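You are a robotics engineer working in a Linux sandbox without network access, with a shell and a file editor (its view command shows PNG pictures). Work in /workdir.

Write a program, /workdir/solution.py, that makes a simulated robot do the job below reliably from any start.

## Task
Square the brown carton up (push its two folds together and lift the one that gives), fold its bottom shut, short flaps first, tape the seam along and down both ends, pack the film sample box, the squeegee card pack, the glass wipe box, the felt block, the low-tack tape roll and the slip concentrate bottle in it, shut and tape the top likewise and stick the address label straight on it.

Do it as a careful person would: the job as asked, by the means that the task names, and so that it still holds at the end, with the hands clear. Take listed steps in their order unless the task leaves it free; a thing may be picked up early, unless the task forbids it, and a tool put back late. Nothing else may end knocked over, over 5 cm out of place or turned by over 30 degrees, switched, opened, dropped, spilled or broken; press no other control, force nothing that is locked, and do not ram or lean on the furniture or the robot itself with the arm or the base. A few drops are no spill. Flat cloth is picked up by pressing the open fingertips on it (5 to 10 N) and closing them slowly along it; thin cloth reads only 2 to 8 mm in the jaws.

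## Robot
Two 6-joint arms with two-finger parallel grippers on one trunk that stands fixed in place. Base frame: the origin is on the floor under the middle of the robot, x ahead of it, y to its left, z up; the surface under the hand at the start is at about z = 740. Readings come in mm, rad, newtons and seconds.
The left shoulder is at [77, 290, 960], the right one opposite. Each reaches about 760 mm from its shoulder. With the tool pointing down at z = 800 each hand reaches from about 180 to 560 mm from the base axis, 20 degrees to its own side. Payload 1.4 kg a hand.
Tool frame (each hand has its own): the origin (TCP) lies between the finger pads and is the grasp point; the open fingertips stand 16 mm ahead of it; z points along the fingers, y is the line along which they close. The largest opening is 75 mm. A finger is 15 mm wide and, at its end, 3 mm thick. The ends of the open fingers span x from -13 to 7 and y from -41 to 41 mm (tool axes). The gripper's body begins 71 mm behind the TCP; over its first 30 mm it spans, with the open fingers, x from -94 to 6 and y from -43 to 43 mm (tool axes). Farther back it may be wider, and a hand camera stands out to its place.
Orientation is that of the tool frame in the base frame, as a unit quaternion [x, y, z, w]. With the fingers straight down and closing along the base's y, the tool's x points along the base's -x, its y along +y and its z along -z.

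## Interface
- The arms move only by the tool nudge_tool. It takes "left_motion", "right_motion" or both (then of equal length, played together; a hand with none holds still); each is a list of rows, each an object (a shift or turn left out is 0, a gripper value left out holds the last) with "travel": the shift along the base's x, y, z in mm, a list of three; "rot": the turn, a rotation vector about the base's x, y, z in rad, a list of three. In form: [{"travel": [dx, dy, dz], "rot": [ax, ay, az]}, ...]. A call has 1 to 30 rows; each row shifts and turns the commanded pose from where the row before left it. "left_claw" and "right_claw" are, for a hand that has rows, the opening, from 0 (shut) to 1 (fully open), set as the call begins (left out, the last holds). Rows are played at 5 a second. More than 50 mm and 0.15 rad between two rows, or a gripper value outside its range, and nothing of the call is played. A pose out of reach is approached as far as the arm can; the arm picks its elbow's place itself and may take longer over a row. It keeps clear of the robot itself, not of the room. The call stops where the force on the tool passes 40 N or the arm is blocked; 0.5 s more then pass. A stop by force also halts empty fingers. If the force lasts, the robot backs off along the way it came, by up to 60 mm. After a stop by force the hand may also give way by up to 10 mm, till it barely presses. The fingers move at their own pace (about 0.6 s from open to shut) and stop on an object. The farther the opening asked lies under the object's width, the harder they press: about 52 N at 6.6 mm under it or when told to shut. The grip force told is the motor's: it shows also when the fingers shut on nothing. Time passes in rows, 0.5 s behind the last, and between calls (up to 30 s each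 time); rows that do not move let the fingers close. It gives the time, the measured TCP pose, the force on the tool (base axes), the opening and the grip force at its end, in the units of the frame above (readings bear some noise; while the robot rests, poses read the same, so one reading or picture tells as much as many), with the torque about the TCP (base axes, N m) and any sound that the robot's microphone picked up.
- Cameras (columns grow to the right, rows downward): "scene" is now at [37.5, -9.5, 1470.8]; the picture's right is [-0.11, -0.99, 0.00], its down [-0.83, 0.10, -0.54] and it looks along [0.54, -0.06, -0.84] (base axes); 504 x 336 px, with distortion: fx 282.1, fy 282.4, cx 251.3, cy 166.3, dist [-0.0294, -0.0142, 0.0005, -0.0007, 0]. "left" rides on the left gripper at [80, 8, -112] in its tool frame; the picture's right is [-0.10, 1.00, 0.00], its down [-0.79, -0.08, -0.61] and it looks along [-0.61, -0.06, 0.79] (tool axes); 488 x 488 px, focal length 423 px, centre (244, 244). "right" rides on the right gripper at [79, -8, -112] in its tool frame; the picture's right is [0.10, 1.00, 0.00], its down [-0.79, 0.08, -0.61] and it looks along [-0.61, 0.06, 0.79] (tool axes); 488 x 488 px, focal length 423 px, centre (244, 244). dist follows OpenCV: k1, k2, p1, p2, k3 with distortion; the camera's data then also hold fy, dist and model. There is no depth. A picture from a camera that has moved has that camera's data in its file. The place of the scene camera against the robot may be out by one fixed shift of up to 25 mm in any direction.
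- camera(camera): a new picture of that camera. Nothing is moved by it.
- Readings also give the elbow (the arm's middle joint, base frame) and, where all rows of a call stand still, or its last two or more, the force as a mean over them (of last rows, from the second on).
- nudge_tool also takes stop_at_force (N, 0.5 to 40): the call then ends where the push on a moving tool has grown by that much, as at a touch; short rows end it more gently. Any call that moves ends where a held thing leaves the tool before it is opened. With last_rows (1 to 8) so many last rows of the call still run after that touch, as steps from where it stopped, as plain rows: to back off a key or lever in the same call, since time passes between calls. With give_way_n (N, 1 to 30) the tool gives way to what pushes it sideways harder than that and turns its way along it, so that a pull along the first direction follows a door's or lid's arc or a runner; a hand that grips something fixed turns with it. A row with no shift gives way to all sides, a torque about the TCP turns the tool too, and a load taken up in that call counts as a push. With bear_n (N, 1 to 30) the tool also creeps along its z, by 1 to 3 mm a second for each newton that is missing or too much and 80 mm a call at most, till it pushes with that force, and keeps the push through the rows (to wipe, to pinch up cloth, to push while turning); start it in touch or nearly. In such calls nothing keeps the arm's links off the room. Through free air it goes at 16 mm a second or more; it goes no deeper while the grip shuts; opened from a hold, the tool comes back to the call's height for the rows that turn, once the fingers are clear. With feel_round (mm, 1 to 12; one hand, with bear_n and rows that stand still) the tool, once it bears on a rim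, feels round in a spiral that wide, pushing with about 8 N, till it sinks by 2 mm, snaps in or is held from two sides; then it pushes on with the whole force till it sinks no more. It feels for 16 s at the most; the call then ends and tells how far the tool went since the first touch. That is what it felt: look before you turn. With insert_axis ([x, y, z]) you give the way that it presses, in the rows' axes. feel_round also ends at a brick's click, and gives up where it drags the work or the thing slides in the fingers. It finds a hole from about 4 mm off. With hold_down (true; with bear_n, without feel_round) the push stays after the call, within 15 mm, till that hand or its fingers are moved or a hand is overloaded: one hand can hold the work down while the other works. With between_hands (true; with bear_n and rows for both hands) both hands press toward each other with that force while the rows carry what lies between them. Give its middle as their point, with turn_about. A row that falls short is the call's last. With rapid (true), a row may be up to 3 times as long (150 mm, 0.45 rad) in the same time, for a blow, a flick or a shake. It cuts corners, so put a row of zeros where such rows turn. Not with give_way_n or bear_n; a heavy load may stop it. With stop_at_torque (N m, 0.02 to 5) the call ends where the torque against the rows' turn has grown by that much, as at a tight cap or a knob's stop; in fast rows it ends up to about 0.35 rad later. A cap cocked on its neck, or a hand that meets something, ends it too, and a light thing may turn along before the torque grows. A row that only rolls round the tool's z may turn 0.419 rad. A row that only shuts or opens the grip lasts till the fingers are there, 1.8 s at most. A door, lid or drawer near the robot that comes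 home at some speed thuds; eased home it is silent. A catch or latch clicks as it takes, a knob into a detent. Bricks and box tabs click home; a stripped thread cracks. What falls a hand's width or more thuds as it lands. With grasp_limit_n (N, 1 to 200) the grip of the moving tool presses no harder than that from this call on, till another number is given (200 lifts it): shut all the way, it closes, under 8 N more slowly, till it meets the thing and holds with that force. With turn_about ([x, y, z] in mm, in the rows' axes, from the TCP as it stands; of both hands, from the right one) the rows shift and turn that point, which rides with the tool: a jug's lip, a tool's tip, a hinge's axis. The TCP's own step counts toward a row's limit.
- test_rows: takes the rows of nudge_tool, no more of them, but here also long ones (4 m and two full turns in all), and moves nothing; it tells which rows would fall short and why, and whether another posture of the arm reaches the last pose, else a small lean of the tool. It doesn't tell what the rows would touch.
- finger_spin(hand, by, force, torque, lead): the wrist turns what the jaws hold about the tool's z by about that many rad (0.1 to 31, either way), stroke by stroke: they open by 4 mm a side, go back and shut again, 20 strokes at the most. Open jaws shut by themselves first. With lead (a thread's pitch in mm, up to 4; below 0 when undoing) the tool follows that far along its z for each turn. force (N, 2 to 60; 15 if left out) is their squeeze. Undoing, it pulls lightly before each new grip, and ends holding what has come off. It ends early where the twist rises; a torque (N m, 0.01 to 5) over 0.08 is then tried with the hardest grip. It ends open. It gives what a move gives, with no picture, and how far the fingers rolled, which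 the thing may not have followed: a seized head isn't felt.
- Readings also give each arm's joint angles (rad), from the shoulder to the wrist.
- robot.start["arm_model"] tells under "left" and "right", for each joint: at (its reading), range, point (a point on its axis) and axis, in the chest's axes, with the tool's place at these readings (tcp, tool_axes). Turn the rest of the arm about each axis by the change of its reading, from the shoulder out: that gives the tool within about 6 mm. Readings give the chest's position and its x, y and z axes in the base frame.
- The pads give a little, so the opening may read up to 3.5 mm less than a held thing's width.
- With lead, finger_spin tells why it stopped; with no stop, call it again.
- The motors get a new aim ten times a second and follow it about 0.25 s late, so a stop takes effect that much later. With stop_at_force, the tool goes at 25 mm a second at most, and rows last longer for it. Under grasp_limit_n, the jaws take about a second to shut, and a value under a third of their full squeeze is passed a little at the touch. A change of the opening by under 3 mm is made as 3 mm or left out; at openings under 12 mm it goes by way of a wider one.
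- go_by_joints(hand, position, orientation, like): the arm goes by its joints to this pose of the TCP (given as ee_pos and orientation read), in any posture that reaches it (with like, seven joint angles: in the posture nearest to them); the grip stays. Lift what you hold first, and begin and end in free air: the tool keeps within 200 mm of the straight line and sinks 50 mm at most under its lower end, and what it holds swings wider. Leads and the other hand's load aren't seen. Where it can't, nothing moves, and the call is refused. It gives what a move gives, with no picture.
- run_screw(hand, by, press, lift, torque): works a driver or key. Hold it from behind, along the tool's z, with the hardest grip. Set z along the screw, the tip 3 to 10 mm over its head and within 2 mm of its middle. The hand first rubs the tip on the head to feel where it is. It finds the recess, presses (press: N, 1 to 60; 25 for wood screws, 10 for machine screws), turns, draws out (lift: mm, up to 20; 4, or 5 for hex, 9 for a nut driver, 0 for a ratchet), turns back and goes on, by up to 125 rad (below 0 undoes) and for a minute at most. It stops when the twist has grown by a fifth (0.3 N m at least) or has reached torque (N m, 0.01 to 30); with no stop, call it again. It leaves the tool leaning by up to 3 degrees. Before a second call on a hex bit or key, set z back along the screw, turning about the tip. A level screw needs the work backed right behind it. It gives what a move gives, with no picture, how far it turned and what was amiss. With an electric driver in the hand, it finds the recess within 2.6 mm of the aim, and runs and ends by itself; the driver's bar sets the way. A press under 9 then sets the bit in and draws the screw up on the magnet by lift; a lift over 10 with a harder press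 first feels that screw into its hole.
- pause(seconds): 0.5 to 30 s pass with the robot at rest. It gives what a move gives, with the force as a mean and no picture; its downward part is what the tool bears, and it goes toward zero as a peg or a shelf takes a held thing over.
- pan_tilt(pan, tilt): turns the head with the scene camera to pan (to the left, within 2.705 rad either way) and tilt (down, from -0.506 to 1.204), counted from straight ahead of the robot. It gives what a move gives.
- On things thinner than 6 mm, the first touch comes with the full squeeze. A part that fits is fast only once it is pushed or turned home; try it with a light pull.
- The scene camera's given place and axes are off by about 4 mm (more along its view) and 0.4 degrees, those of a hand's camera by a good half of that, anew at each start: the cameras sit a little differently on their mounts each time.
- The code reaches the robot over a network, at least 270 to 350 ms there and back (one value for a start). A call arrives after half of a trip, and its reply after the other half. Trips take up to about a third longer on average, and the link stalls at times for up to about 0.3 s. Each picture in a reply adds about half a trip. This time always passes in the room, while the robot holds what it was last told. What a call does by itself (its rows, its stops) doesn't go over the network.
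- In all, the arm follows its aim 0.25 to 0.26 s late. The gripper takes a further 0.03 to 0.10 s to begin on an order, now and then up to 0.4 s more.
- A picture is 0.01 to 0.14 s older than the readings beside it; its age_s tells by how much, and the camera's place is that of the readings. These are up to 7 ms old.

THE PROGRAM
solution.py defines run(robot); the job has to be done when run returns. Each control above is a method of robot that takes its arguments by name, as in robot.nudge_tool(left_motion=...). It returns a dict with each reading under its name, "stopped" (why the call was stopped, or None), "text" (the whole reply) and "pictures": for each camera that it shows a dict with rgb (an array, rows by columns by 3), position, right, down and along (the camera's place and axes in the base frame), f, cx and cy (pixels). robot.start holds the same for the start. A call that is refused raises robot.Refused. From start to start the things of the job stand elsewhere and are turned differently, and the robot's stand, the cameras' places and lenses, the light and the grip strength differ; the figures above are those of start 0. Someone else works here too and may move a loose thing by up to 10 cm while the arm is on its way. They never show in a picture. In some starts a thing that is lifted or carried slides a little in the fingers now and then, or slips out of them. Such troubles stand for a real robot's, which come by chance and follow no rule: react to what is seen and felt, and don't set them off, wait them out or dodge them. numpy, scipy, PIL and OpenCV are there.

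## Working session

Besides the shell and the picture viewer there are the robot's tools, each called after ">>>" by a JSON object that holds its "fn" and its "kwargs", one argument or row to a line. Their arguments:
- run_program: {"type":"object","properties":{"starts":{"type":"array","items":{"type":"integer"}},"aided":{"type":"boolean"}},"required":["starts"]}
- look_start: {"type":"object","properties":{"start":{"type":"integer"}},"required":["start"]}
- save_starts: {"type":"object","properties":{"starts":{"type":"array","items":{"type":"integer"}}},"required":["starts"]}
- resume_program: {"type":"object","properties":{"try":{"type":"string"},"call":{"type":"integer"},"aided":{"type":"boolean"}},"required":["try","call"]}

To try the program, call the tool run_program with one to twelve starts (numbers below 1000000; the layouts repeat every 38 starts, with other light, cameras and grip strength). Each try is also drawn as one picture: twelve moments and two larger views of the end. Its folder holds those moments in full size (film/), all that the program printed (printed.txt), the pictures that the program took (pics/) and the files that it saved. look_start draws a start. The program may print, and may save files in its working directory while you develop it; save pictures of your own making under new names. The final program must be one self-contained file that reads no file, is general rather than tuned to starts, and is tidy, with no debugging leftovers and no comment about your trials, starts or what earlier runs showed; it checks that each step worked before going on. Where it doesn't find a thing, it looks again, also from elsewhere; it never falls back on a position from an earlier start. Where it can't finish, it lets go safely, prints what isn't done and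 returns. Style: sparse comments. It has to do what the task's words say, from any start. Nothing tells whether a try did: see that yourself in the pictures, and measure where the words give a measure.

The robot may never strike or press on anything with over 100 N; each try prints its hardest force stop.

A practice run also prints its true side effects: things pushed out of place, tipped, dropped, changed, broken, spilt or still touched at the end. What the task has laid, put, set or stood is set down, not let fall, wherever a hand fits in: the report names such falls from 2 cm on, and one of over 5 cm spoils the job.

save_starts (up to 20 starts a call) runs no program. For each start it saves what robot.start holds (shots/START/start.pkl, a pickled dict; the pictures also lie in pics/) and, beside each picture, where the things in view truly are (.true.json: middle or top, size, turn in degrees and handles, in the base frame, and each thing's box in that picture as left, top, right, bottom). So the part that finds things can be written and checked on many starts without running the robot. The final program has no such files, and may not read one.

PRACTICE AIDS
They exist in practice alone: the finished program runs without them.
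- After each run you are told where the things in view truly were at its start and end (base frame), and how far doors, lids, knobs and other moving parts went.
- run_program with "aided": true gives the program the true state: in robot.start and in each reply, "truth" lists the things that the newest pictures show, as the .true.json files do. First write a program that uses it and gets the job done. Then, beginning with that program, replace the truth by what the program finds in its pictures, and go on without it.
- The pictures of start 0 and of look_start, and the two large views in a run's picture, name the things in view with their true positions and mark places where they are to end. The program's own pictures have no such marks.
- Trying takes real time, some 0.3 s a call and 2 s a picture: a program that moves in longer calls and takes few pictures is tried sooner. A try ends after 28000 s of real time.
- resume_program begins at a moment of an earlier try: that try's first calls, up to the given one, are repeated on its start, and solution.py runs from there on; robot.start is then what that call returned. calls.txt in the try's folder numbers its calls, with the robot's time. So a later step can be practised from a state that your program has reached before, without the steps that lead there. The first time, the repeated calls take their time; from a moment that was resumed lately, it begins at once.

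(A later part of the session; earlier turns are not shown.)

>>> {"fn": "run_program", "kwargs": {
  "starts": [60,92,79,109,62,63,64,65,66,67,68,69],
  "aided": true
}}

```text
start 60: the program ran to its end; ended at 1616 s after 766 calls; force stops 0; side effects: none; picture: runs/079_start60/film.png
truly, at the start (base frame, mm): film sample box middle [627.0, 58.0, 758.0], turned 6.0 degrees; brown carton inside top [450.0, -115.0, 818.0], turned -90.0 degrees; squeegee card pack middle [572.0, 213.0, 749.0], turned 7.0 degrees; glass wipe box middle [663.0, -108.0, 754.0], turned -106.0 degrees; felt block middle [665.0, 152.0, 752.0], turned 67.0 degrees; low-tack tape roll middle [411.0, 200.0, 749.0], turned -113.0 degrees; slip concentrate bottle middle [557.0, 289.0, 775.0], turned 52.0 degrees; brown carton front bottom flap middle [406.0, -115.0, 742.0], turned to 0.0 degrees (shut 90.0, open 0.0); brown carton left bottom flap middle [410.0, -80.0, 748.0], turned to 0.0 degrees (shut 90.0, open 0.0); brown carton back bottom flap middle [406.0, -265.0, 751.0], turned to 0.0 degrees (shut 90.0, open 0.0); brown carton left wall middle [495.0, -80.0, 748.0], turned to 2.0 degrees (shut 90.0, open 0.0); brown carton back wall middle [495.0, -265.0, 751.0], turned to 178.0 degrees (shut 90.0, open 0.0); brown carton left top flap middle [580.0, -80.0, 748.0], turned to 0.0 degrees (shut 90.0, open 0.0); brown carton front top flap middle [584.0, -115.0, 742.0], turned to 0.0 degrees (shut 90.0, open 0.0); brown carton back top flap middle [584.0, -265.0, 751.0], turned to 0.0 degrees (shut 90.0, open 0.0)
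truly, at the end (base frame, mm): brown carton middle [503.0, -2.0, 792.0], turned -29.0 degrees; address label middle [445.0, -92.0, 845.0], turned -118.0 degrees; red tape gun middle [519.0, -547.0, 769.0], turned 2.0 degrees
truly, parts that move: brown carton front bottom flap turns from 90 (shut) to 0 (open) degrees: 0 at the start, 0 to 91.1 on the way, 90 at the end; brown carton left bottom flap turns from 90 (shut) to 0 (open) degrees: 0 at the start, -0.8 to 106.4 on the way, 89.8 at the end; brown carton back bottom flap turns from 90 (shut) to 0 (open) degrees: 0 at the start, -15.4 to 90.3 on the way, 90 at the end; brown carton left wall turns from 90 (shut) to 0 (open) degrees: 2 at the start, 2 to 135 on the way, 89.7 at the end; brown carton back wall turns from 90 (shut) to 0 (open) degrees: 178 at the start, 45 to 178 on the way, 90.3 at the end; brown carton left top flap turns from 90 (shut) to 0 (open) degrees: 0 at the start, -0.3 to 98 on the way, 89.9 at the end; brown carton front top flap turns from 90 (shut) to 0 (open) degrees: 0 at the start, -14.7 to 90.3 on the way, 90.2 at the end; brown carton back top flap turns from 90 (shut) to 0 (open) degrees: 0 at the start, 0 to 90.4 on the way, 90.1 at the end
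left: []

start 92: the program ran to its end; ended at 1775 s after 856 calls; force stops 1, the hardest at 40 N; side effects: none; picture: runs/079_start92/film.png
truly, at the start (base frame, mm): brown carton middle [474.0, -123.0, 742.0], turned -81.0 degrees; film sample box middle [720.0, 128.0, 758.0], turned 99.0 degrees; brown carton inside top [430.0, -131.0, 818.0], turned -81.0 degrees; squeegee card pack middle [642.0, 306.0, 749.0], turned 59.0 degrees; glass wipe box middle [584.0, 155.0, 754.0], turned -64.0 degrees; felt block middle [614.0, 61.0, 752.0], turned 5.0 degrees; low-tack tape roll middle [456.0, 206.0, 749.0], turned 44.0 degrees; slip concentrate bottle middle [510.0, 68.0, 775.0], turned 109.0 degrees; brown carton left bottom flap middle [384.0, -103.0, 748.0], turned to 0.0 degrees (shut 90.0, open 0.0); brown carton front bottom flap middle [386.0, -138.0, 742.0], turned to 0.0 degrees (shut 90.0, open 0.0); brown carton back bottom flap middle [410.0, -286.0, 751.0], turned to 0.0 degrees (shut 90.0, open 0.0); brown carton left wall middle [468.0, -89.0, 748.0], turned to 2.0 degrees (shut 90.0, open 0.0); brown carton back wall middle [498.0, -271.0, 751.0], turned to 178.0 degrees (shut 90.0, open 0.0); brown carton left top flap middle [552.0, -75.0, 748.0], turned to 0.0 degrees (shut 90.0, open 0.0); brown carton front top flap middle [561.0, -109.0, 742.0], turned to 0.0 degrees (shut 90.0, open 0.0); brown carton back top flap middle [585.0, -257.0, 751.0], turned to 0.0 degrees (shut 90.0, open 0.0)
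truly, at the end (base frame, mm): brown carton middle [544.0, -1.0, 792.0], turned -30.0 degrees; address label middle [491.0, -79.0, 845.0], turned -107.0 degrees
truly, parts that move: brown carton left bottom flap turns from 90 (shut) to 0 (open) degrees: 0 at the start, -1.4 to 108.4 on the way, 89.7 at the end; brown carton front bottom flap turns from 90 (shut) to 0 (open) degrees: 0 at the start, -0.3 to 90.8 on the way, 90 at the end; brown carton back bottom flap turns from 90 (shut) to 0 (open) degrees: 0 at the start, -16.5 to 90.4 on the way, 90 at the end; brown carton left wall turns from 90 (shut) to 0 (open) degrees: 2 at the start, 2 to 135 on the way, 89.5 at the end; brown carton back wall turns from 90 (shut) to 0 (open) degrees: 178 at the start, 45 to 178 on the way, 90.5 at the end; brown carton left top flap turns from 90 (shut) to 0 (open) degrees: 0 at the start, -0.8 to 99.9 on the way, 89.9 at the end; brown carton front top flap turns from 90 (shut) to 0 (open) degrees: 0 at the start, -14.7 to 90.3 on the way, 90.2 at the end; brown carton back top flap turns from 90 (shut) to 0 (open) degrees: 0 at the start, 0 to 90.3 on the way, 90.1 at the end
left: []

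start 79: the program ran to its end; ended at 1756 s after 885 calls; force stops 0; side effects: none; picture: runs/079_start79/film.png
truly, at the start (base frame, mm): brown carton middle [493.0, -4.0, 742.0], turned -96.0 degrees; film sample box middle [553.0, 242.0, 758.0], turned 75.0 degrees; brown carton inside top [449.0, 1.0, 818.0], turned -96.0 degrees; squeegee card pack middle [699.0, 427.0, 749.0], turned 20.0 degrees; glass wipe box middle [424.0, 176.0, 754.0], turned -72.0 degrees; felt block middle [541.0, 425.0, 752.0], turned 23.0 degrees; low-tack tape roll middle [647.0, 230.0, 749.0], turned 164.0 degrees; slip concentrate bottle middle [445.0, 307.0, 775.0], turned -88.0 degrees; address label middle [784.0, -308.0, 815.0], turned -99.0 degrees; brown carton front bottom flap middle [405.0, 5.0, 742.0], turned to 0.0 degrees (shut 90.0, open 0.0); brown carton left bottom flap middle [412.0, 40.0, 748.0], turned to 0.0 degrees (shut 90.0, open 0.0); brown carton back bottom flap middle [389.0, -144.0, 751.0], turned to 0.0 degrees (shut 90.0, open 0.0); brown carton left wall middle [497.0, 31.0, 748.0], turned to 2.0 degrees (shut 90.0, open 0.0); brown carton back wall middle [478.0, -153.0, 751.0], turned to 178.0 degrees (shut 90.0, open 0.0); brown carton left top flap middle [581.0, 22.0, 748.0], turned to 0.0 degrees (shut 90.0, open 0.0); brown carton front top flap middle [582.0, -13.0, 742.0], turned to 0.0 degrees (shut 90.0, open 0.0)
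truly, at the end (base frame, mm): brown carton middle [533.0, -8.0, 792.0], turned -30.0 degrees; address label middle [486.0, -89.0, 846.0], turned -103.0 degrees
truly, parts that move: brown carton front bottom flap turns from 90 (shut) to 0 (open) degrees: 0 at the start, -0.8 to 90.6 on the way, 90 at the end; brown carton left bottom flap turns from 90 (shut) to 0 (open) degrees: 0 at the start, -1.5 to 97.9 on the way, 89.7 at the end; brown carton back bottom flap turns from 90 (shut) to 0 (open) degrees: 0 at the start, -14 to 90.4 on the way, 90 at the end; brown carton left wall turns from 90 (shut) to 0 (open) degrees: 2 at the start, 2 to 135 on the way, 90.7 at the end; brown carton back wall turns from 90 (shut) to 0 (open) degrees: 178 at the start, 45 to 178 on the way, 89.3 at the end; brown carton left top flap turns from 90 (shut) to 0 (open) degrees: 0 at the start, -0.2 to 92.5 on the way, 89.9 at the end; brown carton front top flap turns from 90 (shut) to 0 (open) degrees: 0 at the start, -15.1 to 90.3 on the way, 90.2 at the end; brown carton back top flap turns from 90 (shut) to 0 (open) degrees: 0 at the start, -1 to 90.4 on the way, 90.1 at the end
left: []

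start 109: the program ran to its end; ended at 1643 s after 793 calls; force stops 0; side effects: none; picture: runs/079_start109/film.png
truly, at the start (base frame, mm): brown carton middle [409.0, 53.0, 742.0], turned -7.0 degrees; film sample box middle [601.0, 225.0, 758.0], turned 12.0 degrees; brown carton inside top [403.0, 9.0, 818.0], turned -7.0 degrees; squeegee card pack middle [500.0, 352.0, 749.0], turned -73.0 degrees; glass wipe box middle [348.0, 262.0, 754.0], turned -102.0 degrees; felt block middle [325.0, 382.0, 752.0], turned 98.0 degrees; slip concentrate bottle middle [418.0, 342.0, 775.0], turned 56.0 degrees; brown carton left bottom flap middle [364.0, -27.0, 748.0], turned to 0.0 degrees (shut 90.0, open 0.0); brown carton left top flap middle [384.0, 141.0, 748.0], turned to 0.0 degrees (shut 90.0, open 0.0); brown carton front top flap middle [420.0, 141.0, 742.0], turned to 0.0 degrees (shut 90.0, open 0.0); brown carton left wall middle [374.0, 57.0, 748.0], turned to 2.0 degrees (shut 90.0, open 0.0); brown carton front bottom flap middle [398.0, -35.0, 742.0], turned to 0.0 degrees (shut 90.0, open 0.0); brown carton back top flap middle [568.0, 123.0, 751.0], turned to 0.0 degrees (shut 90.0, open 0.0); brown carton back bottom flap middle [547.0, -53.0, 751.0], turned to 0.0 degrees (shut 90.0, open 0.0); brown carton back wall middle [558.0, 35.0, 751.0], turned to 178.0 degrees (shut 90.0, open 0.0); red tape gun middle [449.0, -280.0, 769.0], turned -20.0 degrees
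truly, at the end (base frame, mm): address label middle [395.0, -118.0, 845.0], turned -126.0 degrees; red tape gun middle [448.0, -278.0, 769.0], turned -20.0 degrees; brown carton back wall middle [367.0, -153.0, 792.0], turned to 90.8 degrees (shut 90.0, open 0.0); brown carton back top flap middle [390.0, -122.0, 843.0], turned to 90.2 degrees (shut 90.0, open 0.0)
truly, parts that move: brown carton left bottom flap turns from 90 (shut) to 0 (open) degrees: 0 at the start, -3.1 to 99.7 on the way, 89.7 at the end; brown carton left top flap turns from 90 (shut) to 0 (open) degrees: 0 at the start, 0 to 106.9 on the way, 89.9 at the end; brown carton front top flap turns from 90 (shut) to 0 (open) degrees: 0 at the start, -14.9 to 90.3 on the way, 90.2 at the end; brown carton left wall turns from 90 (shut) to 0 (open) degrees: 2 at the start, 2 to 135 on the way, 89.2 at the end; brown carton front bottom flap turns from 90 (shut) to 0 (open) degrees: 0 at the start, -0.2 to 90.8 on the way, 90 at the end; brown carton back top flap turns from 90 (shut) to 0 (open) degrees: 0 at the start, -0.2 to 90.4 on the way, 90.2 at the end; brown carton back bottom flap turns from 90 (shut) to 0 (open) degrees: 0 at the start, -17 to 90.3 on the way, 90 at the end; brown carton back wall turns from 90 (shut) to 0 (open) degrees: 178 at the start, 45 to 178 on the way, 90.8 at the end
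left: []

start 62: the program ran to its end; ended at 1864 s after 809 calls; force stops 0; side effects: kit slip was dropped, not set down; slip concentrate bottle was let fall 7 cm into its place; picture: runs/079_start62/film.png
truly, at the start (base frame, mm): brown carton middle [378.0, 29.0, 742.0], turned -77.0 degrees; film sample box middle [356.0, 380.0, 758.0], turned -74.0 degrees; brown carton inside top [335.0, 19.0, 818.0], turned -77.0 degrees; squeegee card pack middle [575.0, 97.0, 749.0], turned 63.0 degrees; glass wipe box middle [498.0, 228.0, 754.0], turned -49.0 degrees; felt block middle [523.0, 361.0, 752.0], turned 67.0 degrees; low-tack tape roll middle [626.0, 368.0, 749.0], turned 60.0 degrees; slip concentrate bottle middle [339.0, 242.0, 775.0], turned 16.0 degrees; brown carton front bottom flap middle [292.0, 9.0, 742.0], turned to 0.0 degrees (shut 90.0, open 0.0); brown carton left bottom flap middle [288.0, 44.0, 748.0], turned to 0.0 degrees (shut 90.0, open 0.0); brown carton back bottom flap middle [326.0, -137.0, 751.0], turned to 0.0 degrees (shut 90.0, open 0.0); brown carton left wall middle [370.0, 63.0, 748.0], turned to 2.0 degrees (shut 90.0, open 0.0); brown carton back wall middle [412.0, -117.0, 751.0], turned to 178.0 degrees (shut 90.0, open 0.0); brown carton left top flap middle [453.0, 83.0, 748.0], turned to 0.0 degrees (shut 90.0, open 0.0); brown carton front top flap middle [465.0, 49.0, 742.0], turned to 0.0 degrees (shut 90.0, open 0.0); brown carton back top flap middle [499.0, -97.0, 751.0], turned to 0.0 degrees (shut 90.0, open 0.0)
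truly, at the end (base frame, mm): brown carton middle [425.0, 99.0, 792.0], turned -39.0 degrees; film sample box middle [339.0, 31.0, 765.0], turned -39.0 degrees; squeegee card pack middle [377.0, 65.0, 755.0], turned -39.0 degrees; glass wipe box middle [455.0, 21.0, 761.0], turned -46.0 degrees; felt block middle [361.0, 17.0, 795.0], turned -38.0 degrees; low-tack tape roll middle [418.0, -34.0, 757.0], turned 15.0 degrees; slip concentrate bottle middle [380.0, 427.0, 757.0], turned 9.0 degrees; address label middle [691.0, -276.0, 815.0], turned -126.0 degrees; red tape gun middle [390.0, -464.0, 769.0], turned 35.0 degrees; brown carton front top flap middle [426.0, 100.0, 881.0], turned to -2.8 degrees (shut 90.0, open 0.0); brown carton left top flap middle [289.0, 109.0, 877.0], turned to -1.4 degrees (shut 90.0, open 0.0); brown carton left wall middle [290.0, 108.0, 792.0], turned to 89.4 degrees (shut 90.0, open 0.0); brown carton front bottom flap middle [401.0, 69.0, 742.0], turned to 90.1 degrees (shut 90.0, open 0.0); brown carton left bottom flap middle [320.0, 85.0, 745.0], turned to 89.8 degrees (shut 90.0, open 0.0)
truly, parts that move: brown carton front bottom flap turns from 90 (shut) to 0 (open) degrees: 0 at the start, 0 to 90.9 on the way, 90.1 at the end; brown carton left bottom flap turns from 90 (shut) to 0 (open) degrees: 0 at the start, -0.5 to 107 on the way, 89.8 at the end; brown carton back bottom flap turns from 90 (shut) to 0 (open) degrees: 0 at the start, -17.7 to 90.3 on the way, 90 at the end; brown carton left wall turns from 90 (shut) to 0 (open) degrees: 2 at the start, 2 to 135 on the way, 89.4 at the end; brown carton back wall turns from 90 (shut) to 0 (open) degrees: 178 at the start, 45 to 178 on the way, 90.6 at the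 end; brown carton left top flap turns from 90 (shut) to 0 (open) degrees: 0 at the start, -1.5 to 5.4 on the way, -1.4 at the end; brown carton front top flap turns from 90 (shut) to 0 (open) degrees: 0 at the start, -16.1 to 2.2 on the way, -2.8 at the end; brown carton back top flap turns from 90 (shut) to 0 (open) degrees: 0 at the start, 0 to 3.8 on the way, 1.2 at the end
TROUBLE 856s film sample box a thing slipped out of the left hand
TROUBLE 962s slip concentrate bottle a thing slipped out of the left hand
TROUBLE 1201s slip concentrate bottle the slip concentrate bottle is nowhere to be seen
TROUBLE 1503s slip concentrate bottle could not take the slip concentrate bottle
TROUBLE 1864s slip concentrate bottle could not take the slip concentrate bottle
FAILED after ['felt block'] RuntimeError('too many')

start 63: the program ran to its end; ended at 1668 s after 807 calls; force stops 0; side effects: none; picture: runs/079_start63/film.png
truly, at the start (base frame, mm): brown carton middle [504.0, 52.0, 742.0], turned -105.0 degrees; film sample box middle [717.0, -64.0, 758.0], turned 71.0 degrees; brown carton inside top [461.0, 63.0, 818.0], turned -105.0 degrees; squeegee card pack middle [640.0, 364.0, 749.0], turned 20.0 degrees; glass wipe box middle [462.0, 290.0, 754.0], turned 132.0 degrees; felt block middle [409.0, 450.0, 752.0], turned 10.0 degrees; low-tack tape roll middle [361.0, 310.0, 749.0], turned -100.0 degrees; slip concentrate bottle middle [717.0, 282.0, 775.0], turned -126.0 degrees; brown carton back bottom flap middle [379.0, -71.0, 751.0], turned to 0.0 degrees (shut 90.0, open 0.0); brown carton left bottom flap middle [431.0, 107.0, 748.0], turned to 0.0 degrees (shut 90.0, open 0.0); brown carton front bottom flap middle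 [418.0, 74.0, 742.0], turned to 0.0 degrees (shut 90.0, open 0.0); brown carton back wall middle [465.0, -93.0, 751.0], turned to 178.0 degrees (shut 90.0, open 0.0); brown carton left wall middle [513.0, 85.0, 748.0], turned to 2.0 degrees (shut 90.0, open 0.0); brown carton back top flap middle [551.0, -116.0, 751.0], turned to 0.0 degrees (shut 90.0, open 0.0); brown carton left top flap middle [595.0, 64.0, 748.0], turned to 0.0 degrees (shut 90.0, open 0.0); brown carton front top flap middle [590.0, 29.0, 742.0], turned to 0.0 degrees (shut 90.0, open 0.0)
truly, at the end (base frame, mm): brown carton middle [504.0, 26.0, 792.0], turned -30.0 degrees; address label middle [459.0, -71.0, 845.0], turned -120.0 degrees; red tape gun middle [496.0, -318.0, 769.0], turned -1.0 degrees
truly, parts that move: brown carton back bottom flap turns from 90 (shut) to 0 (open) degrees: 0 at the start, -15.7 to 90.3 on the way, 90 at the end; brown carton left bottom flap turns from 90 (shut) to 0 (open) degrees: 0 at the start, -1.5 to 106.9 on the way, 89.7 at the end; brown carton front bottom flap turns from 90 (shut) to 0 (open) degrees: 0 at the start, 0 to 91.2 on the way, 90 at the end; brown carton back wall turns from 90 (shut) to 0 (open) degrees: 178 at the start, 45 to 178 on the way, 90.4 at the end; brown carton left wall turns from 90 (shut) to 0 (open) degrees: 2 at the start, 2 to 135 on the way, 89.6 at the end; brown carton back top flap turns from 90 (shut) to 0 (open) degrees: 0 at the start, 0 to 90.3 on the way, 90 at the end; brown carton left top flap turns from 90 (shut) to 0 (open) degrees: 0 at the start, -1.8 to 121.4 on the way, 89.9 at the end; brown carton front top flap turns from 90 (shut) to 0 (open) degrees: 0 at the start, -10.2 to 90.3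 on the way, 90.2 at the end
left: []

start 64: the program ran to its end; ended at 1607 s after 767 calls; force stops 0; side effects: none; picture: runs/079_start64/film.png
truly, at the start (base frame, mm): brown carton middle [406.0, 73.0, 742.0], turned -61.0 degrees; film sample box middle [583.0, 383.0, 758.0], turned -112.0 degrees; brown carton inside top [367.0, 52.0, 818.0], turned -61.0 degrees; squeegee card pack middle [482.0, 295.0, 749.0], turned -105.0 degrees; glass wipe box middle [583.0, 186.0, 754.0], turned 66.0 degrees; felt block middle [320.0, 235.0, 752.0], turned -168.0 degrees; low-tack tape roll middle [408.0, 455.0, 749.0], turned 124.0 degrees; slip concentrate bottle middle [318.0, 347.0, 775.0], turned 167.0 degrees; brown carton front bottom flap middle [329.0, 30.0, 742.0], turned to 0.0 degrees (shut 90.0, open 0.0); brown carton left bottom flap middle [315.0, 63.0, 748.0], turned to 0.0 degrees (shut 90.0, open 0.0); brown carton back bottom flap middle [402.0, -101.0, 751.0], turned to 0.0 degrees (shut 90.0, open 0.0); brown carton left wall middle [389.0, 104.0, 748.0], turned to 2.0 degrees (shut 90.0, open 0.0); brown carton left top flap middle [464.0, 145.0, 748.0], turned to 0.0 degrees (shut 90.0, open 0.0); brown carton back wall middle [479.0, -58.0, 751.0], turned to 178.0 degrees (shut 90.0, open 0.0); brown carton front top flap middle [484.0, 117.0, 742.0], turned to 0.0 degrees (shut 90.0, open 0.0); brown carton back top flap middle [557.0, -14.0, 751.0], turned to 0.0 degrees (shut 90.0, open 0.0)
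truly, at the end (base frame, mm): brown carton middle [438.0, 59.0, 792.0], turned -30.0 degrees; address label middle [385.0, -35.0, 845.0], turned -119.0 degrees; red tape gun middle [408.0, -297.0, 769.0], turned 11.0 degrees
truly, parts that move: brown carton front bottom flap turns from 90 (shut) to 0 (open) degrees: 0 at the start, 0 to 90.8 on the way, 90 at the end; brown carton left bottom flap turns from 90 (shut) to 0 (open) degrees: 0 at the start, -1.4 to 102.6 on the way, 89.7 at the end; brown carton back bottom flap turns from 90 (shut) to 0 (open) degrees: 0 at the start, -17 to 90.3 on the way, 90 at the end; brown carton left wall turns from 90 (shut) to 0 (open) degrees: 2 at the start, 2 to 135 on the way, 88.5 at the end; brown carton left top flap turns from 90 (shut) to 0 (open) degrees: 0 at the start, 0 to 103.1 on the way, 89.9 at the end; brown carton back wall turns from 90 (shut) to 0 (open) degrees: 178 at the start, 45 to 178 on the way, 91.5 at the end; brown carton front top flap turns from 90 (shut) to 0 (open) degrees: 0 at the start, -14.1 to 90.3 on the way, 90.2 at the end; brown carton back top flap turns from 90 (shut) to 0 (open) degrees: 0 at the start, 0 to 90.3 on the way, 90 at the end
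left: []

start 65: the program ran to its end; ended at 1697 s after 991 calls; force stops 0; side effects: none; picture: runs/079_start65/film.png
truly, at the start (base frame, mm): brown carton middle [478.0, -54.0, 742.0], turned -112.0 degrees; film sample box middle [667.0, -156.0, 758.0], turned -82.0 degrees; brown carton inside top [437.0, -37.0, 818.0], turned -112.0 degrees; squeegee card pack middle [535.0, 194.0, 749.0], turned -171.0 degrees; glass wipe box middle [365.0, 360.0, 754.0], turned -178.0 degrees; felt block middle [388.0, 182.0, 752.0], turned 146.0 degrees; low-tack tape roll middle [686.0, 46.0, 749.0], turned 58.0 degrees; slip concentrate bottle middle [658.0, 147.0, 775.0], turned 112.0 degrees; brown carton left bottom flap middle [412.0, 11.0, 748.0], turned to 0.0 degrees (shut 90.0, open 0.0); brown carton back bottom flap middle [340.0, -160.0, 751.0], turned to 0.0 degrees (shut 90.0, open 0.0); brown carton front bottom flap middle [396.0, -20.0, 742.0], turned to 0.0 degrees (shut 90.0, open 0.0); brown carton back wall middle [422.0, -193.0, 751.0], turned to 178.0 degrees (shut 90.0, open 0.0); brown carton left wall middle [491.0, -21.0, 748.0], turned to 2.0 degrees (shut 90.0, open 0.0); brown carton back top flap middle [505.0, -226.0, 751.0], turned to 0.0 degrees (shut 90.0, open 0.0); brown carton left top flap middle [570.0, -53.0, 748.0], turned to 0.0 degrees (shut 90.0, open 0.0); brown carton front top flap middle [561.0, -87.0, 742.0], turned to 0.0 degrees (shut 90.0, open 0.0)
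truly, at the end (base frame, mm): brown carton middle [434.0, 107.0, 792.0], turned -39.0 degrees; film sample box middle [635.0, 169.0, 758.0], turned -78.0 degrees; brown carton inside top [385.0, 47.0, 748.0], turned -39.0 degrees; squeegee card pack middle [527.0, 334.0, 749.0], turned -177.0 degrees; glass wipe box middle [458.0, 21.0, 761.0], turned 140.0 degrees; felt block middle [351.0, 271.0, 752.0], turned 173.0 degrees; low-tack tape roll middle [676.0, 187.0, 749.0], turned -2.0 degrees; slip concentrate bottle middle [418.0, 458.0, 775.0], turned 150.0 degrees; address label middle [646.0, -419.0, 815.0], turned -92.0 degrees; brown carton front top flap middle [434.0, 107.0, 881.0], turned to -0.6 degrees (shut 90.0, open 0.0); brown carton front bottom flap middle [410.0, 77.0, 742.0], turned to 90.1 degrees (shut 90.0, open 0.0); brown carton left wall middle [300.0, 116.0, 792.0], turned to 88.3 degrees (shut 90.0, open 0.0); brown carton left top flap middle [299.0, 116.0, 877.0], turned to -1.1 degrees (shut 90.0, open 0.0); brown carton left bottom flap middle [330.0, 93.0, 745.0], turned to 89.8 degrees (shut 90.0, open 0.0); brown carton right bottom flap middle [444.0, -1.0, 746.0], turned to 89.8 degrees (shut 90.0, open 0.0); red tape gun middle [437.0, -523.0, 769.0], turned 44.0 degrees
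truly, parts that move: brown carton left bottom flap turns from 90 (shut) to 0 (open) degrees: 0 at the start, -1.3 to 95.6 on the way, 89.8 at the end; brown carton back bottom flap turns from 90 (shut) to 0 (open) degrees: 0 at the start, -13.6 to 90.4 on the way, 90 at the end; brown carton front bottom flap turns from 90 (shut) to 0 (open) degrees: 0 at the start, 0 to 90.5 on the way, 90.1 at the end; brown carton back wall turns from 90 (shut) to 0 (open) degrees: 178 at the start, 45 to 178 on the way, 91.7 at the end; brown carton left wall turns from 90 (shut) to 0 (open) degrees: 2 at the start, 2 to 135 on the way, 88.3 at the end; brown carton back top flap turns from 90 (shut) to 0 (open) degrees: 0 at the start, 0 to 2.1 on the way, 1.2 at the end; brown carton left top flap turns from 90 (shut) to 0 (open) degrees: 0 at the start, -1.5 to 0.8 on the way, -1.1 at the end; brown carton front top flap turns from 90 (shut) to 0 (open) degrees: 0 at the start, -7.2 to 2.5 on the way, -0.6 at the end
TROUBLE 1029s low-tack tape roll could not take the low-tack tape roll
TROUBLE 1254s low-tack tape roll could not take the low-tack tape roll
TROUBLE 1477s low-tack tape roll could not take the low-tack tape roll
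TROUBLE 1696s low-tack tape roll could not take the low-tack tape roll
FAILED after ['glass wipe box'] RuntimeError('too many')

start 66: the program ran to its end; ended at 1588 s after 732 calls; force stops 0; side effects: none; picture: runs/079_start66/film.png
truly, at the start (base frame, mm): brown carton middle [332.0, 47.0, 742.0], turned -93.0 degrees; film sample box middle [554.0, 241.0, 758.0], turned 126.0 degrees; brown carton inside top [288.0, 49.0, 818.0], turned -93.0 degrees; squeegee card pack middle [390.0, 261.0, 749.0], turned 15.0 degrees; glass wipe box middle [523.0, 7.0, 754.0], turned 151.0 degrees; felt block middle [279.0, 264.0, 752.0], turned -40.0 degrees; low-tack tape roll middle [308.0, 367.0, 749.0], turned -3.0 degrees; slip concentrate bottle middle [513.0, 396.0, 775.0], turned -118.0 degrees; address label middle [599.0, -265.0, 815.0], turned -105.0 degrees; brown carton back bottom flap middle [236.0, -98.0, 751.0], turned to 0.0 degrees (shut 90.0, open 0.0); brown carton front bottom flap middle [244.0, 52.0, 742.0], turned to 0.0 degrees (shut 90.0, open 0.0); brown carton back wall middle [325.0, -103.0, 751.0], turned to 178.0 degrees (shut 90.0, open 0.0); brown carton left bottom flap middle [249.0, 87.0, 748.0], turned to 0.0 degrees (shut 90.0, open 0.0); brown carton left wall middle [334.0, 82.0, 748.0], turned to 2.0 degrees (shut 90.0, open 0.0); brown carton back top flap middle [413.0, -107.0, 751.0], turned to 0.0 degrees (shut 90.0, open 0.0); brown carton front top flap middle [421.0, 43.0, 742.0], turned to 0.0 degrees (shut 90.0, open 0.0)
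truly, at the end (base frame, mm): brown carton middle [435.0, 65.0, 792.0], turned -17.0 degrees; address label middle [409.0, -42.0, 845.0], turned -107.0 degrees; red tape gun middle [415.0, -426.0, 769.0], turned -9.0 degrees
truly, parts that move: brown carton back bottom flap turns from 90 (shut) to 0 (open) degrees: 0 at the start, -16.6 to 90.3 on the way, 90 at the end; brown carton front bottom flap turns from 90 (shut) to 0 (open) degrees: 0 at the start, -0.8 to 90.8 on the way, 90 at the end; brown carton back wall turns from 90 (shut) to 0 (open) degrees: 178 at the start, 45 to 178 on the way, 90.5 at the end; brown carton left bottom flap turns from 90 (shut) to 0 (open) degrees: 0 at the start, -1.4 to 103.2 on the way, 89.7 at the end; brown carton left wall turns from 90 (shut) to 0 (open) degrees: 2 at the start, 2 to 135 on the way, 89.5 at the end; brown carton back top flap turns from 90 (shut) to 0 (open) degrees: 0 at the start, 0 to 90.4 on the way, 90 at the end; brown carton front top flap turns from 90 (shut) to 0 (open) degrees: 0 at the start, -13.3 to 90.2 on the way, 90.1 at the end; brown carton left top flap turns from 90 (shut) to 0 (open) degrees: 0 at the start, -1.5 to 123.7 on the way, 89.8 at the end
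left: []

start 67: the program ran to its end; ended at 1880 s after 878 calls; force stops 1, the hardest at 40 N; side effects: none; picture: runs/079_start67/film.png
truly, at the start (base frame, mm): film sample box middle [642.0, 235.0, 758.0], turned -166.0 degrees; brown carton inside top [359.0, -96.0, 818.0], turned -98.0 degrees; squeegee card pack middle [521.0, 125.0, 749.0], turned -112.0 degrees; glass wipe box middle [623.0, -14.0, 754.0], turned -143.0 degrees; felt block middle [622.0, 130.0, 752.0], turned -9.0 degrees; low-tack tape roll middle [357.0, 361.0, 749.0], turned 176.0 degrees; slip concentrate bottle middle [435.0, 162.0, 775.0], turned 127.0 degrees; brown carton back bottom flap middle [294.0, -238.0, 751.0], turned to 0.0 degrees (shut 90.0, open 0.0); brown carton front bottom flap middle [316.0, -90.0, 742.0], turned to 0.0 degrees (shut 90.0, open 0.0); brown carton left bottom flap middle [325.0, -55.0, 748.0], turned to 0.0 degrees (shut 90.0, open 0.0); brown carton back wall middle [382.0, -251.0, 751.0], turned to 178.0 degrees (shut 90.0, open 0.0); brown carton left wall middle [409.0, -68.0, 748.0], turned to 2.0 degrees (shut 90.0, open 0.0); brown carton back top flap middle [470.0, -264.0, 751.0], turned to 0.0 degrees (shut 90.0, open 0.0); brown carton front top flap middle [491.0, -115.0, 742.0], turned to 0.0 degrees (shut 90.0, open 0.0); brown carton left top flap middle [493.0, -80.0, 748.0], turned to 0.0 degrees (shut 90.0, open 0.0)
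truly, at the end (base frame, mm): brown carton middle [465.0, -26.0, 792.0], turned -42.0 degrees; address label middle [403.0, -108.0, 845.0], turned -133.0 degrees; red tape gun middle [495.0, -513.0, 769.0], turned -23.0 degrees; brown carton back wall middle [366.0, -145.0, 792.0], turned to 91.9 degrees (shut 90.0, open 0.0); brown carton back top flap middle [392.0, -116.0, 843.0], turned to 90.1 degrees (shut 90.0, open 0.0)
truly, parts that move: brown carton back bottom flap turns from 90 (shut) to 0 (open) degrees: 0 at the start, -16.6 to 90.4 on the way, 90 at the end; brown carton front bottom flap turns from 90 (shut) to 0 (open) degrees: 0 at the start, -0.1 to 90.5 on the way, 90 at the end; brown carton left bottom flap turns from 90 (shut) to 0 (open) degrees: 0 at the start, -1.4 to 97 on the way, 89.7 at the end; brown carton back wall turns from 90 (shut) to 0 (open) degrees: 178 at the start, 45 to 178 on the way, 91.9 at the end; brown carton left wall turns from 90 (shut) to 0 (open) degrees: 2 at the start, 2 to 135 on the way, 88.1 at the end; brown carton back top flap turns from 90 (shut) to 0 (open) degrees: 0 at the start, -0.2 to 90.3 on the way, 90.1 at the end; brown carton front top flap turns from 90 (shut) to 0 (open) degrees: 0 at the start, -15.5 to 90.3 on the way, 90.2 at the end; brown carton left top flap turns from 90 (shut) to 0 (open) degrees: 0 at the start, -1.5 to 109 on the way, 89.9 at the end
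TROUBLE 1004s glass wipe box could not take the glass wipe box
left: []

start 68: the program ran to its end; ended at 1066 s after 537 calls; force stops 0; side effects: none; picture: runs/079_start68/film.png
truly, at the start (base frame, mm): brown carton middle [510.0, -124.0, 742.0], turned -96.0 degrees; film sample box middle [680.0, 161.0, 758.0], turned 86.0 degrees; brown carton inside top [466.0, -119.0, 818.0], turned -96.0 degrees; squeegee card pack middle [448.0, 340.0, 749.0], turned 97.0 degrees; glass wipe box middle [494.0, 111.0, 754.0], turned 159.0 degrees; felt block middle [356.0, 194.0, 752.0], turned 102.0 degrees; slip concentrate bottle middle [355.0, 92.0, 775.0], turned -163.0 degrees; brown carton front bottom flap middle [422.0, -115.0, 742.0], turned to 0.0 degrees (shut 90.0, open 0.0); brown carton left bottom flap middle [429.0, -80.0, 748.0], turned to 0.0 degrees (shut 90.0, open 0.0); brown carton back bottom flap middle [407.0, -264.0, 751.0], turned to 0.0 degrees (shut 90.0, open 0.0); brown carton left wall middle [514.0, -89.0, 748.0], turned to 2.0 degrees (shut 90.0, open 0.0); brown carton back wall middle [496.0, -273.0, 751.0], turned to 178.0 degrees (shut 90.0, open 0.0); brown carton left top flap middle [598.0, -97.0, 748.0], turned to 0.0 degrees (shut 90.0, open 0.0); brown carton front top flap middle [599.0, -132.0, 742.0], turned to 0.0 degrees (shut 90.0, open 0.0); brown carton back top flap middle [584.0, -281.0, 751.0], turned to 0.0 degrees (shut 90.0, open 0.0)
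truly, at the end (base frame, mm): brown carton middle [445.0, 114.0, 792.0], turned -36.0 degrees; film sample box middle [360.0, 44.0, 765.0], turned -35.0 degrees; brown carton inside top [400.0, 52.0, 748.0], turned -36.0 degrees; squeegee card pack middle [400.0, 79.0, 755.0], turned 144.0 degrees; glass wipe box middle [477.0, 40.0, 761.0], turned 141.0 degrees; felt block middle [383.0, 29.0, 795.0], turned -36.0 degrees; low-tack tape roll middle [446.0, -20.0, 757.0], turned 13.0 degrees; slip concentrate bottle middle [379.0, 434.0, 775.0], turned -104.0 degrees; address label middle [680.0, -385.0, 815.0], turned -90.0 degrees; red tape gun middle [451.0, -580.0, 769.0], turned 34.0 degrees; brown carton left top flap middle [311.0, 116.0, 877.0], turned to 0.9 degrees (shut 90.0, open 0.0); brown carton left wall middle [311.0, 117.0, 792.0], turned to 88.6 degrees (shut 90.0, open 0.0); brown carton front top flap middle [446.0, 116.0, 881.0], turned to -2.7 degrees (shut 90.0, open 0.0)
truly, parts that move: brown carton front bottom flap turns from 90 (shut) to 0 (open) degrees: 0 at the start, -0.3 to 90.6 on the way, 90.1 at the end; brown carton left bottom flap turns from 90 (shut) to 0 (open) degrees: 0 at the start, -0.1 to 96.8 on the way, 89.7 at the end; brown carton back bottom flap turns from 90 (shut) to 0 (open) degrees: 0 at the start, -15.8 to 90.4 on the way, 90 at the end; brown carton left wall turns from 90 (shut) to 0 (open) degrees: 2 at the start, 2 to 135 on the way, 88.6 at the end; brown carton back wall turns from 90 (shut) to 0 (open) degrees: 178 at the start, 45 to 178 on the way, 91.4 at the end; brown carton left top flap turns from 90 (shut) to 0 (open) degrees: 0 at the start, 0 to 6.2 on the way, 0.9 at the end; brown carton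 front top flap turns from 90 (shut) to 0 (open) degrees: 0 at the start, -17 to 3.7 on the way, -2.7 at the end; brown carton back top flap turns from 90 (shut) to 0 (open) degrees: 0 at the start, -1.3 to 3.5 on the way, 1.2 at the end
TROUBLE 361s fold and tape the bottom found no way to fold a short bottom flap
TROUBLE 1044s slip concentrate bottle found no way to reach the slip concentrate bottle
TROUBLE 1053s slip concentrate bottle found no way to reach the slip concentrate bottle
TROUBLE 1059s slip concentrate bottle found no way to reach the slip concentrate bottle
TROUBLE 1064s slip concentrate bottle found no way to reach the slip concentrate bottle
FAILED after ['felt block'] RuntimeError('too many')

start 69: the program ran to its end; ended at 1673 s after 813 calls; force stops 0; side effects: none; picture: runs/079_start69/film.png
truly, at the start (base frame, mm): brown carton middle [383.0, -14.0, 742.0], turned -98.0 degrees; film sample box middle [555.0, 381.0, 758.0], turned 157.0 degrees; brown carton inside top [339.0, -8.0, 818.0], turned -98.0 degrees; squeegee card pack middle [395.0, 152.0, 749.0], turned -9.0 degrees; glass wipe box middle [409.0, 289.0, 754.0], turned 180.0 degrees; felt block middle [233.0, 428.0, 752.0], turned 148.0 degrees; low-tack tape roll middle [289.0, 234.0, 749.0], turned 3.0 degrees; slip concentrate bottle middle [540.0, 297.0, 775.0], turned 134.0 degrees; brown carton front bottom flap middle [295.0, -1.0, 742.0], turned to 0.0 degrees (shut 90.0, open 0.0); brown carton left bottom flap middle [304.0, 33.0, 748.0], turned to 0.0 degrees (shut 90.0, open 0.0); brown carton back bottom flap middle [274.0, -150.0, 751.0], turned to 0.0 degrees (shut 90.0, open 0.0); brown carton left wall middle [388.0,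 21.0, 748.0], turned to 2.0 degrees (shut 90.0, open 0.0); brown carton back wall middle [362.0, -162.0, 751.0], turned to 178.0 degrees (shut 90.0, open 0.0); brown carton left top flap middle [472.0, 9.0, 748.0], turned to 0.0 degrees (shut 90.0, open 0.0); brown carton front top flap middle [471.0, -27.0, 742.0], turned to 0.0 degrees (shut 90.0, open 0.0); brown carton back top flap middle [450.0, -175.0, 751.0], turned to 0.0 degrees (shut 90.0, open 0.0)
truly, at the end (base frame, mm): brown carton middle [442.0, 29.0, 792.0], turned -30.0 degrees; address label middle [393.0, -68.0, 845.0], turned -120.0 degrees; red tape gun middle [375.0, -394.0, 769.0], turned 9.0 degrees
truly, parts that move: brown carton front bottom flap turns from 90 (shut) to 0 (open) degrees: 0 at the start, -0.5 to 90.6 on the way, 90 at the end; brown carton left bottom flap turns from 90 (shut) to 0 (open) degrees: 0 at the start, -1.2 to 96.3 on the way, 89.7 at the end; brown carton back bottom flap turns from 90 (shut) to 0 (open) degrees: 0 at the start, -16.5 to 90.4 on the way, 90 at the end; brown carton left wall turns from 90 (shut) to 0 (open) degrees: 2 at the start, 2 to 135 on the way, 89.2 at the end; brown carton back wall turns from 90 (shut) to 0 (open) degrees: 178 at the start, 45 to 178 on the way, 90.8 at the end; brown carton left top flap turns from 90 (shut) to 0 (open) degrees: 0 at the start, 0 to 107.4 on the way, 89.9 at the end; brown carton front top flap turns from 90 (shut) to 0 (open) degrees: 0 at the start, -14.4 to 90.3 on the way, 90.2 at the end; brown carton back top flap turns from 90 (shut) to 0 (open) degrees: 0 at the start, -0.7 to 90.4 on the way, 90 at the end
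TROUBLE 1328s fold and tape the top the tape has not taken
left: []
```

```bash
cd /workdir; cat tools/lg; for s in 92 79; do W=170 tools/lg 79_$s 'choose label the carton' 'zzzz' | grep -v '^ *[0-9.]* *\(L\|R\)' | head -40; done
```

```text
#!/bin/bash
# lg RUN[_start] [from] [to]: compact log
d=$(ls -d /workdir/runs/$(printf %03d $((10#${1%%_*})))_start$( [[ $1 == *_* ]] && echo ${1##*_} )* | head -1)
awk -v a="${2:-.}" -v b="${3:-NEVER}" '$0~a{p=1} p{print} p&&$0~b{exit}' $d/log.txt | sed -E 's/ +/ /g; s/ cpu [0-9]+//; s/ [lr] e-?[0-2],-?[0-2],-?[0-2] F-?[0-4],-?[0-4],-?[0-4]//g; s/ \| err \[ ?-?[0-2] -?[0-2] -?[0-3]\] r\[ ?-?[01] -?[01] -?[01]\] sh-?[0-2]//' | uniq | cut -c1-${W:-170}
 choose label the carton [16.3]
 clasps [(18, [0.0, -0.71, 0.71], 45), (-104, [0.0, -0.84, 0.54], 45)]
 clasps [(18, [-0.0, 0.75, 0.66], 45), (-102, [0.0, -0.9, 0.44], 35)]
 clasps [(17, [0.0, -0.72, 0.69], 65), (18, [0.0, 0.71, 0.71], 45)]
 choose move the carton [24.7]
survey v133 1650s 0.79 1.00 67 at 448,-80,794 y-38 sh89
 clasped 1659s box 458,-79,792 yaw-38 sh90 Bb90 Fb90 Rb89 Bt90 Ft90 Lt90 Rt90 | l e-1,-1,-4 F5,4,-1 r e2,0,3 F-1,-1,-4 
 tips [-4 -3 0] [-1 0 3] 1660s box 472,-76,792 yaw-35 sh90 Bb90 Fb90 Rb89 Bt90 Ft90 Lt90 Rt90 | l e-4,-3,-2 F3,5,-1 r e0,0,4 F-2,-3,0 
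 tips [-4 -2 1] [1 1 2] 1662s box 489,-71,792 yaw-32 sh90 Bb90 Fb90 Rb89 Bt90 Ft90 Lt90 Rt90 | l e-5,-2,-1 F3,6,-1 r e1,1,5 F-1,-3,0 
 tips [-3 -4 2] [1 1 1] 1664s box 506,-68,792 yaw-30 sh90 Bb90 Fb90 Rb89 Bt90 Ft90 Lt90 Rt90 | l e-4,-2,1 F3,6,0 r e1,1,5 F-2,-4,0 
survey v134 1668s 0.93 0.99 73 at 497,-70,794 y-29 sh89
 choose take the label [25.0, 30]
 confirm v135 0.69 0.96 [ 716. -391. 816.]
 choose lay the label [19.3]
 choose look from close by [12.9, 3346]
 held label v136 [ 2.4 1.7 -13.2 9.3] 0.85624015 [3, 3, 3]
survey v136 1700s 0.59 0.99 35 at 498,-66,794 y-30 sh89 | err [-1 4 2] r[ 0 0 -1] sh0
survey v137 1707s 0.84 0.99 24 at 498,-68,794 y-27 sh89 | err [-1 2 2] r[0 0 2] sh0
survey v138 1726s 0.95 0.80 76 at 496,-69,794 y-29 sh89
 choose press the label on [22.5, 'right', 0, 25]
survey v140 1733s 0.94 0.92 69 at 496,-69,794 y-30 sh89
 label at [ 7.6 17.3 0. ] 12.761271968865232
The label is 13 degrees askew.
CK address label 1770s call +854
CK clear the hands 1775s call +856
 choose label the carton [12.1]
 clasps [(18, [0.0, -0.71, 0.71], 45), (-105, [-0.0, -0.78, 0.63], 55)]
 clasps [(18, [0.0, -0.71, 0.71], 45), (-5, [-0.27, 0.73, 0.63], 55)]
 clasps [(17, [0.0, -0.72, 0.69], 65), (18, [0.0, 0.71, 0.71], 45)]
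 choose move the carton [26.9]
survey v137 1631s 0.89 1.00 72 at 476,-93,794 y-44 sh90
 clasped 1640s box 472,-95,792 yaw-45 sh91 Bb90 Fb90 Rb89 Bt90 Ft90 Lt90 Rt90 | l e-3,-1,1 F4,6,-2 r e-1,0,0 F-8,-8,2 
 tips [-4 -5 1] [-3 0 0] 1641s box 478,-89,792 yaw-40 sh91 Bb90 Fb90 Rb89 Bt90 Ft90 Lt90 Rt90 | l e-5,-4,2 F3,6,-1 r e-3,0,-1 F-7,-8,2 
 tips [-6 -5 0] [-3 0 0] 1642s box 485,-81,792 yaw-35 sh91 Bb90 Fb90 Bt90 Ft90 Lt90 Rt90 | l e-6,-5,2 F2,6,-1 r e-4,1,-1 F-6,-8,1 
 tips [-5 -6 -2] [-3 0 0] 1644s box 493,-74,792 yaw-30 sh91 Bb90 Fb90 Bt90 Ft90 Lt90 Rt90 | l e-7,-5,0 F2,6,0 r e-5,1,-1 F-5,-8,1 
survey v138 1648s 0.89 0.99 75 at 496,-72,794 y-30 sh90
 choose take the label [23.2, 36]
 confirm v139 0.69 0.96 [ 782. -306. 816.]
 choose lay the label [19.3]
 choose look from close by [12.1, 3346]
 held label v140 [ 0.4 1.6 -17.2 7.8] 0.9252451 [10, 8, 14]
survey v140 1682s 0.00 1.00 20 at 494,-75,794 y-36 sh90 | err [-4 -3 2] r[ 0 0 -6] sh0
survey v141 1688s 0.74 0.98 13 at 496,-70,794 y-29 sh90
survey v142 1709s 0.90 0.80 78 at 496,-71,794 y-30 sh90
 choose press the label on [22.5, 'right', 0, 25]
survey v144 1716s 0.91 0.92 67 at 496,-71,794 y-30 sh90 | err [-3 0 2] r[0 0 0] sh0
 label at [-1.4 17.1 0. ] 16.80341280732679
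The label is 17 degrees askew.
CK address label 1751s call +883
CK clear the hands 1756s call +885
```

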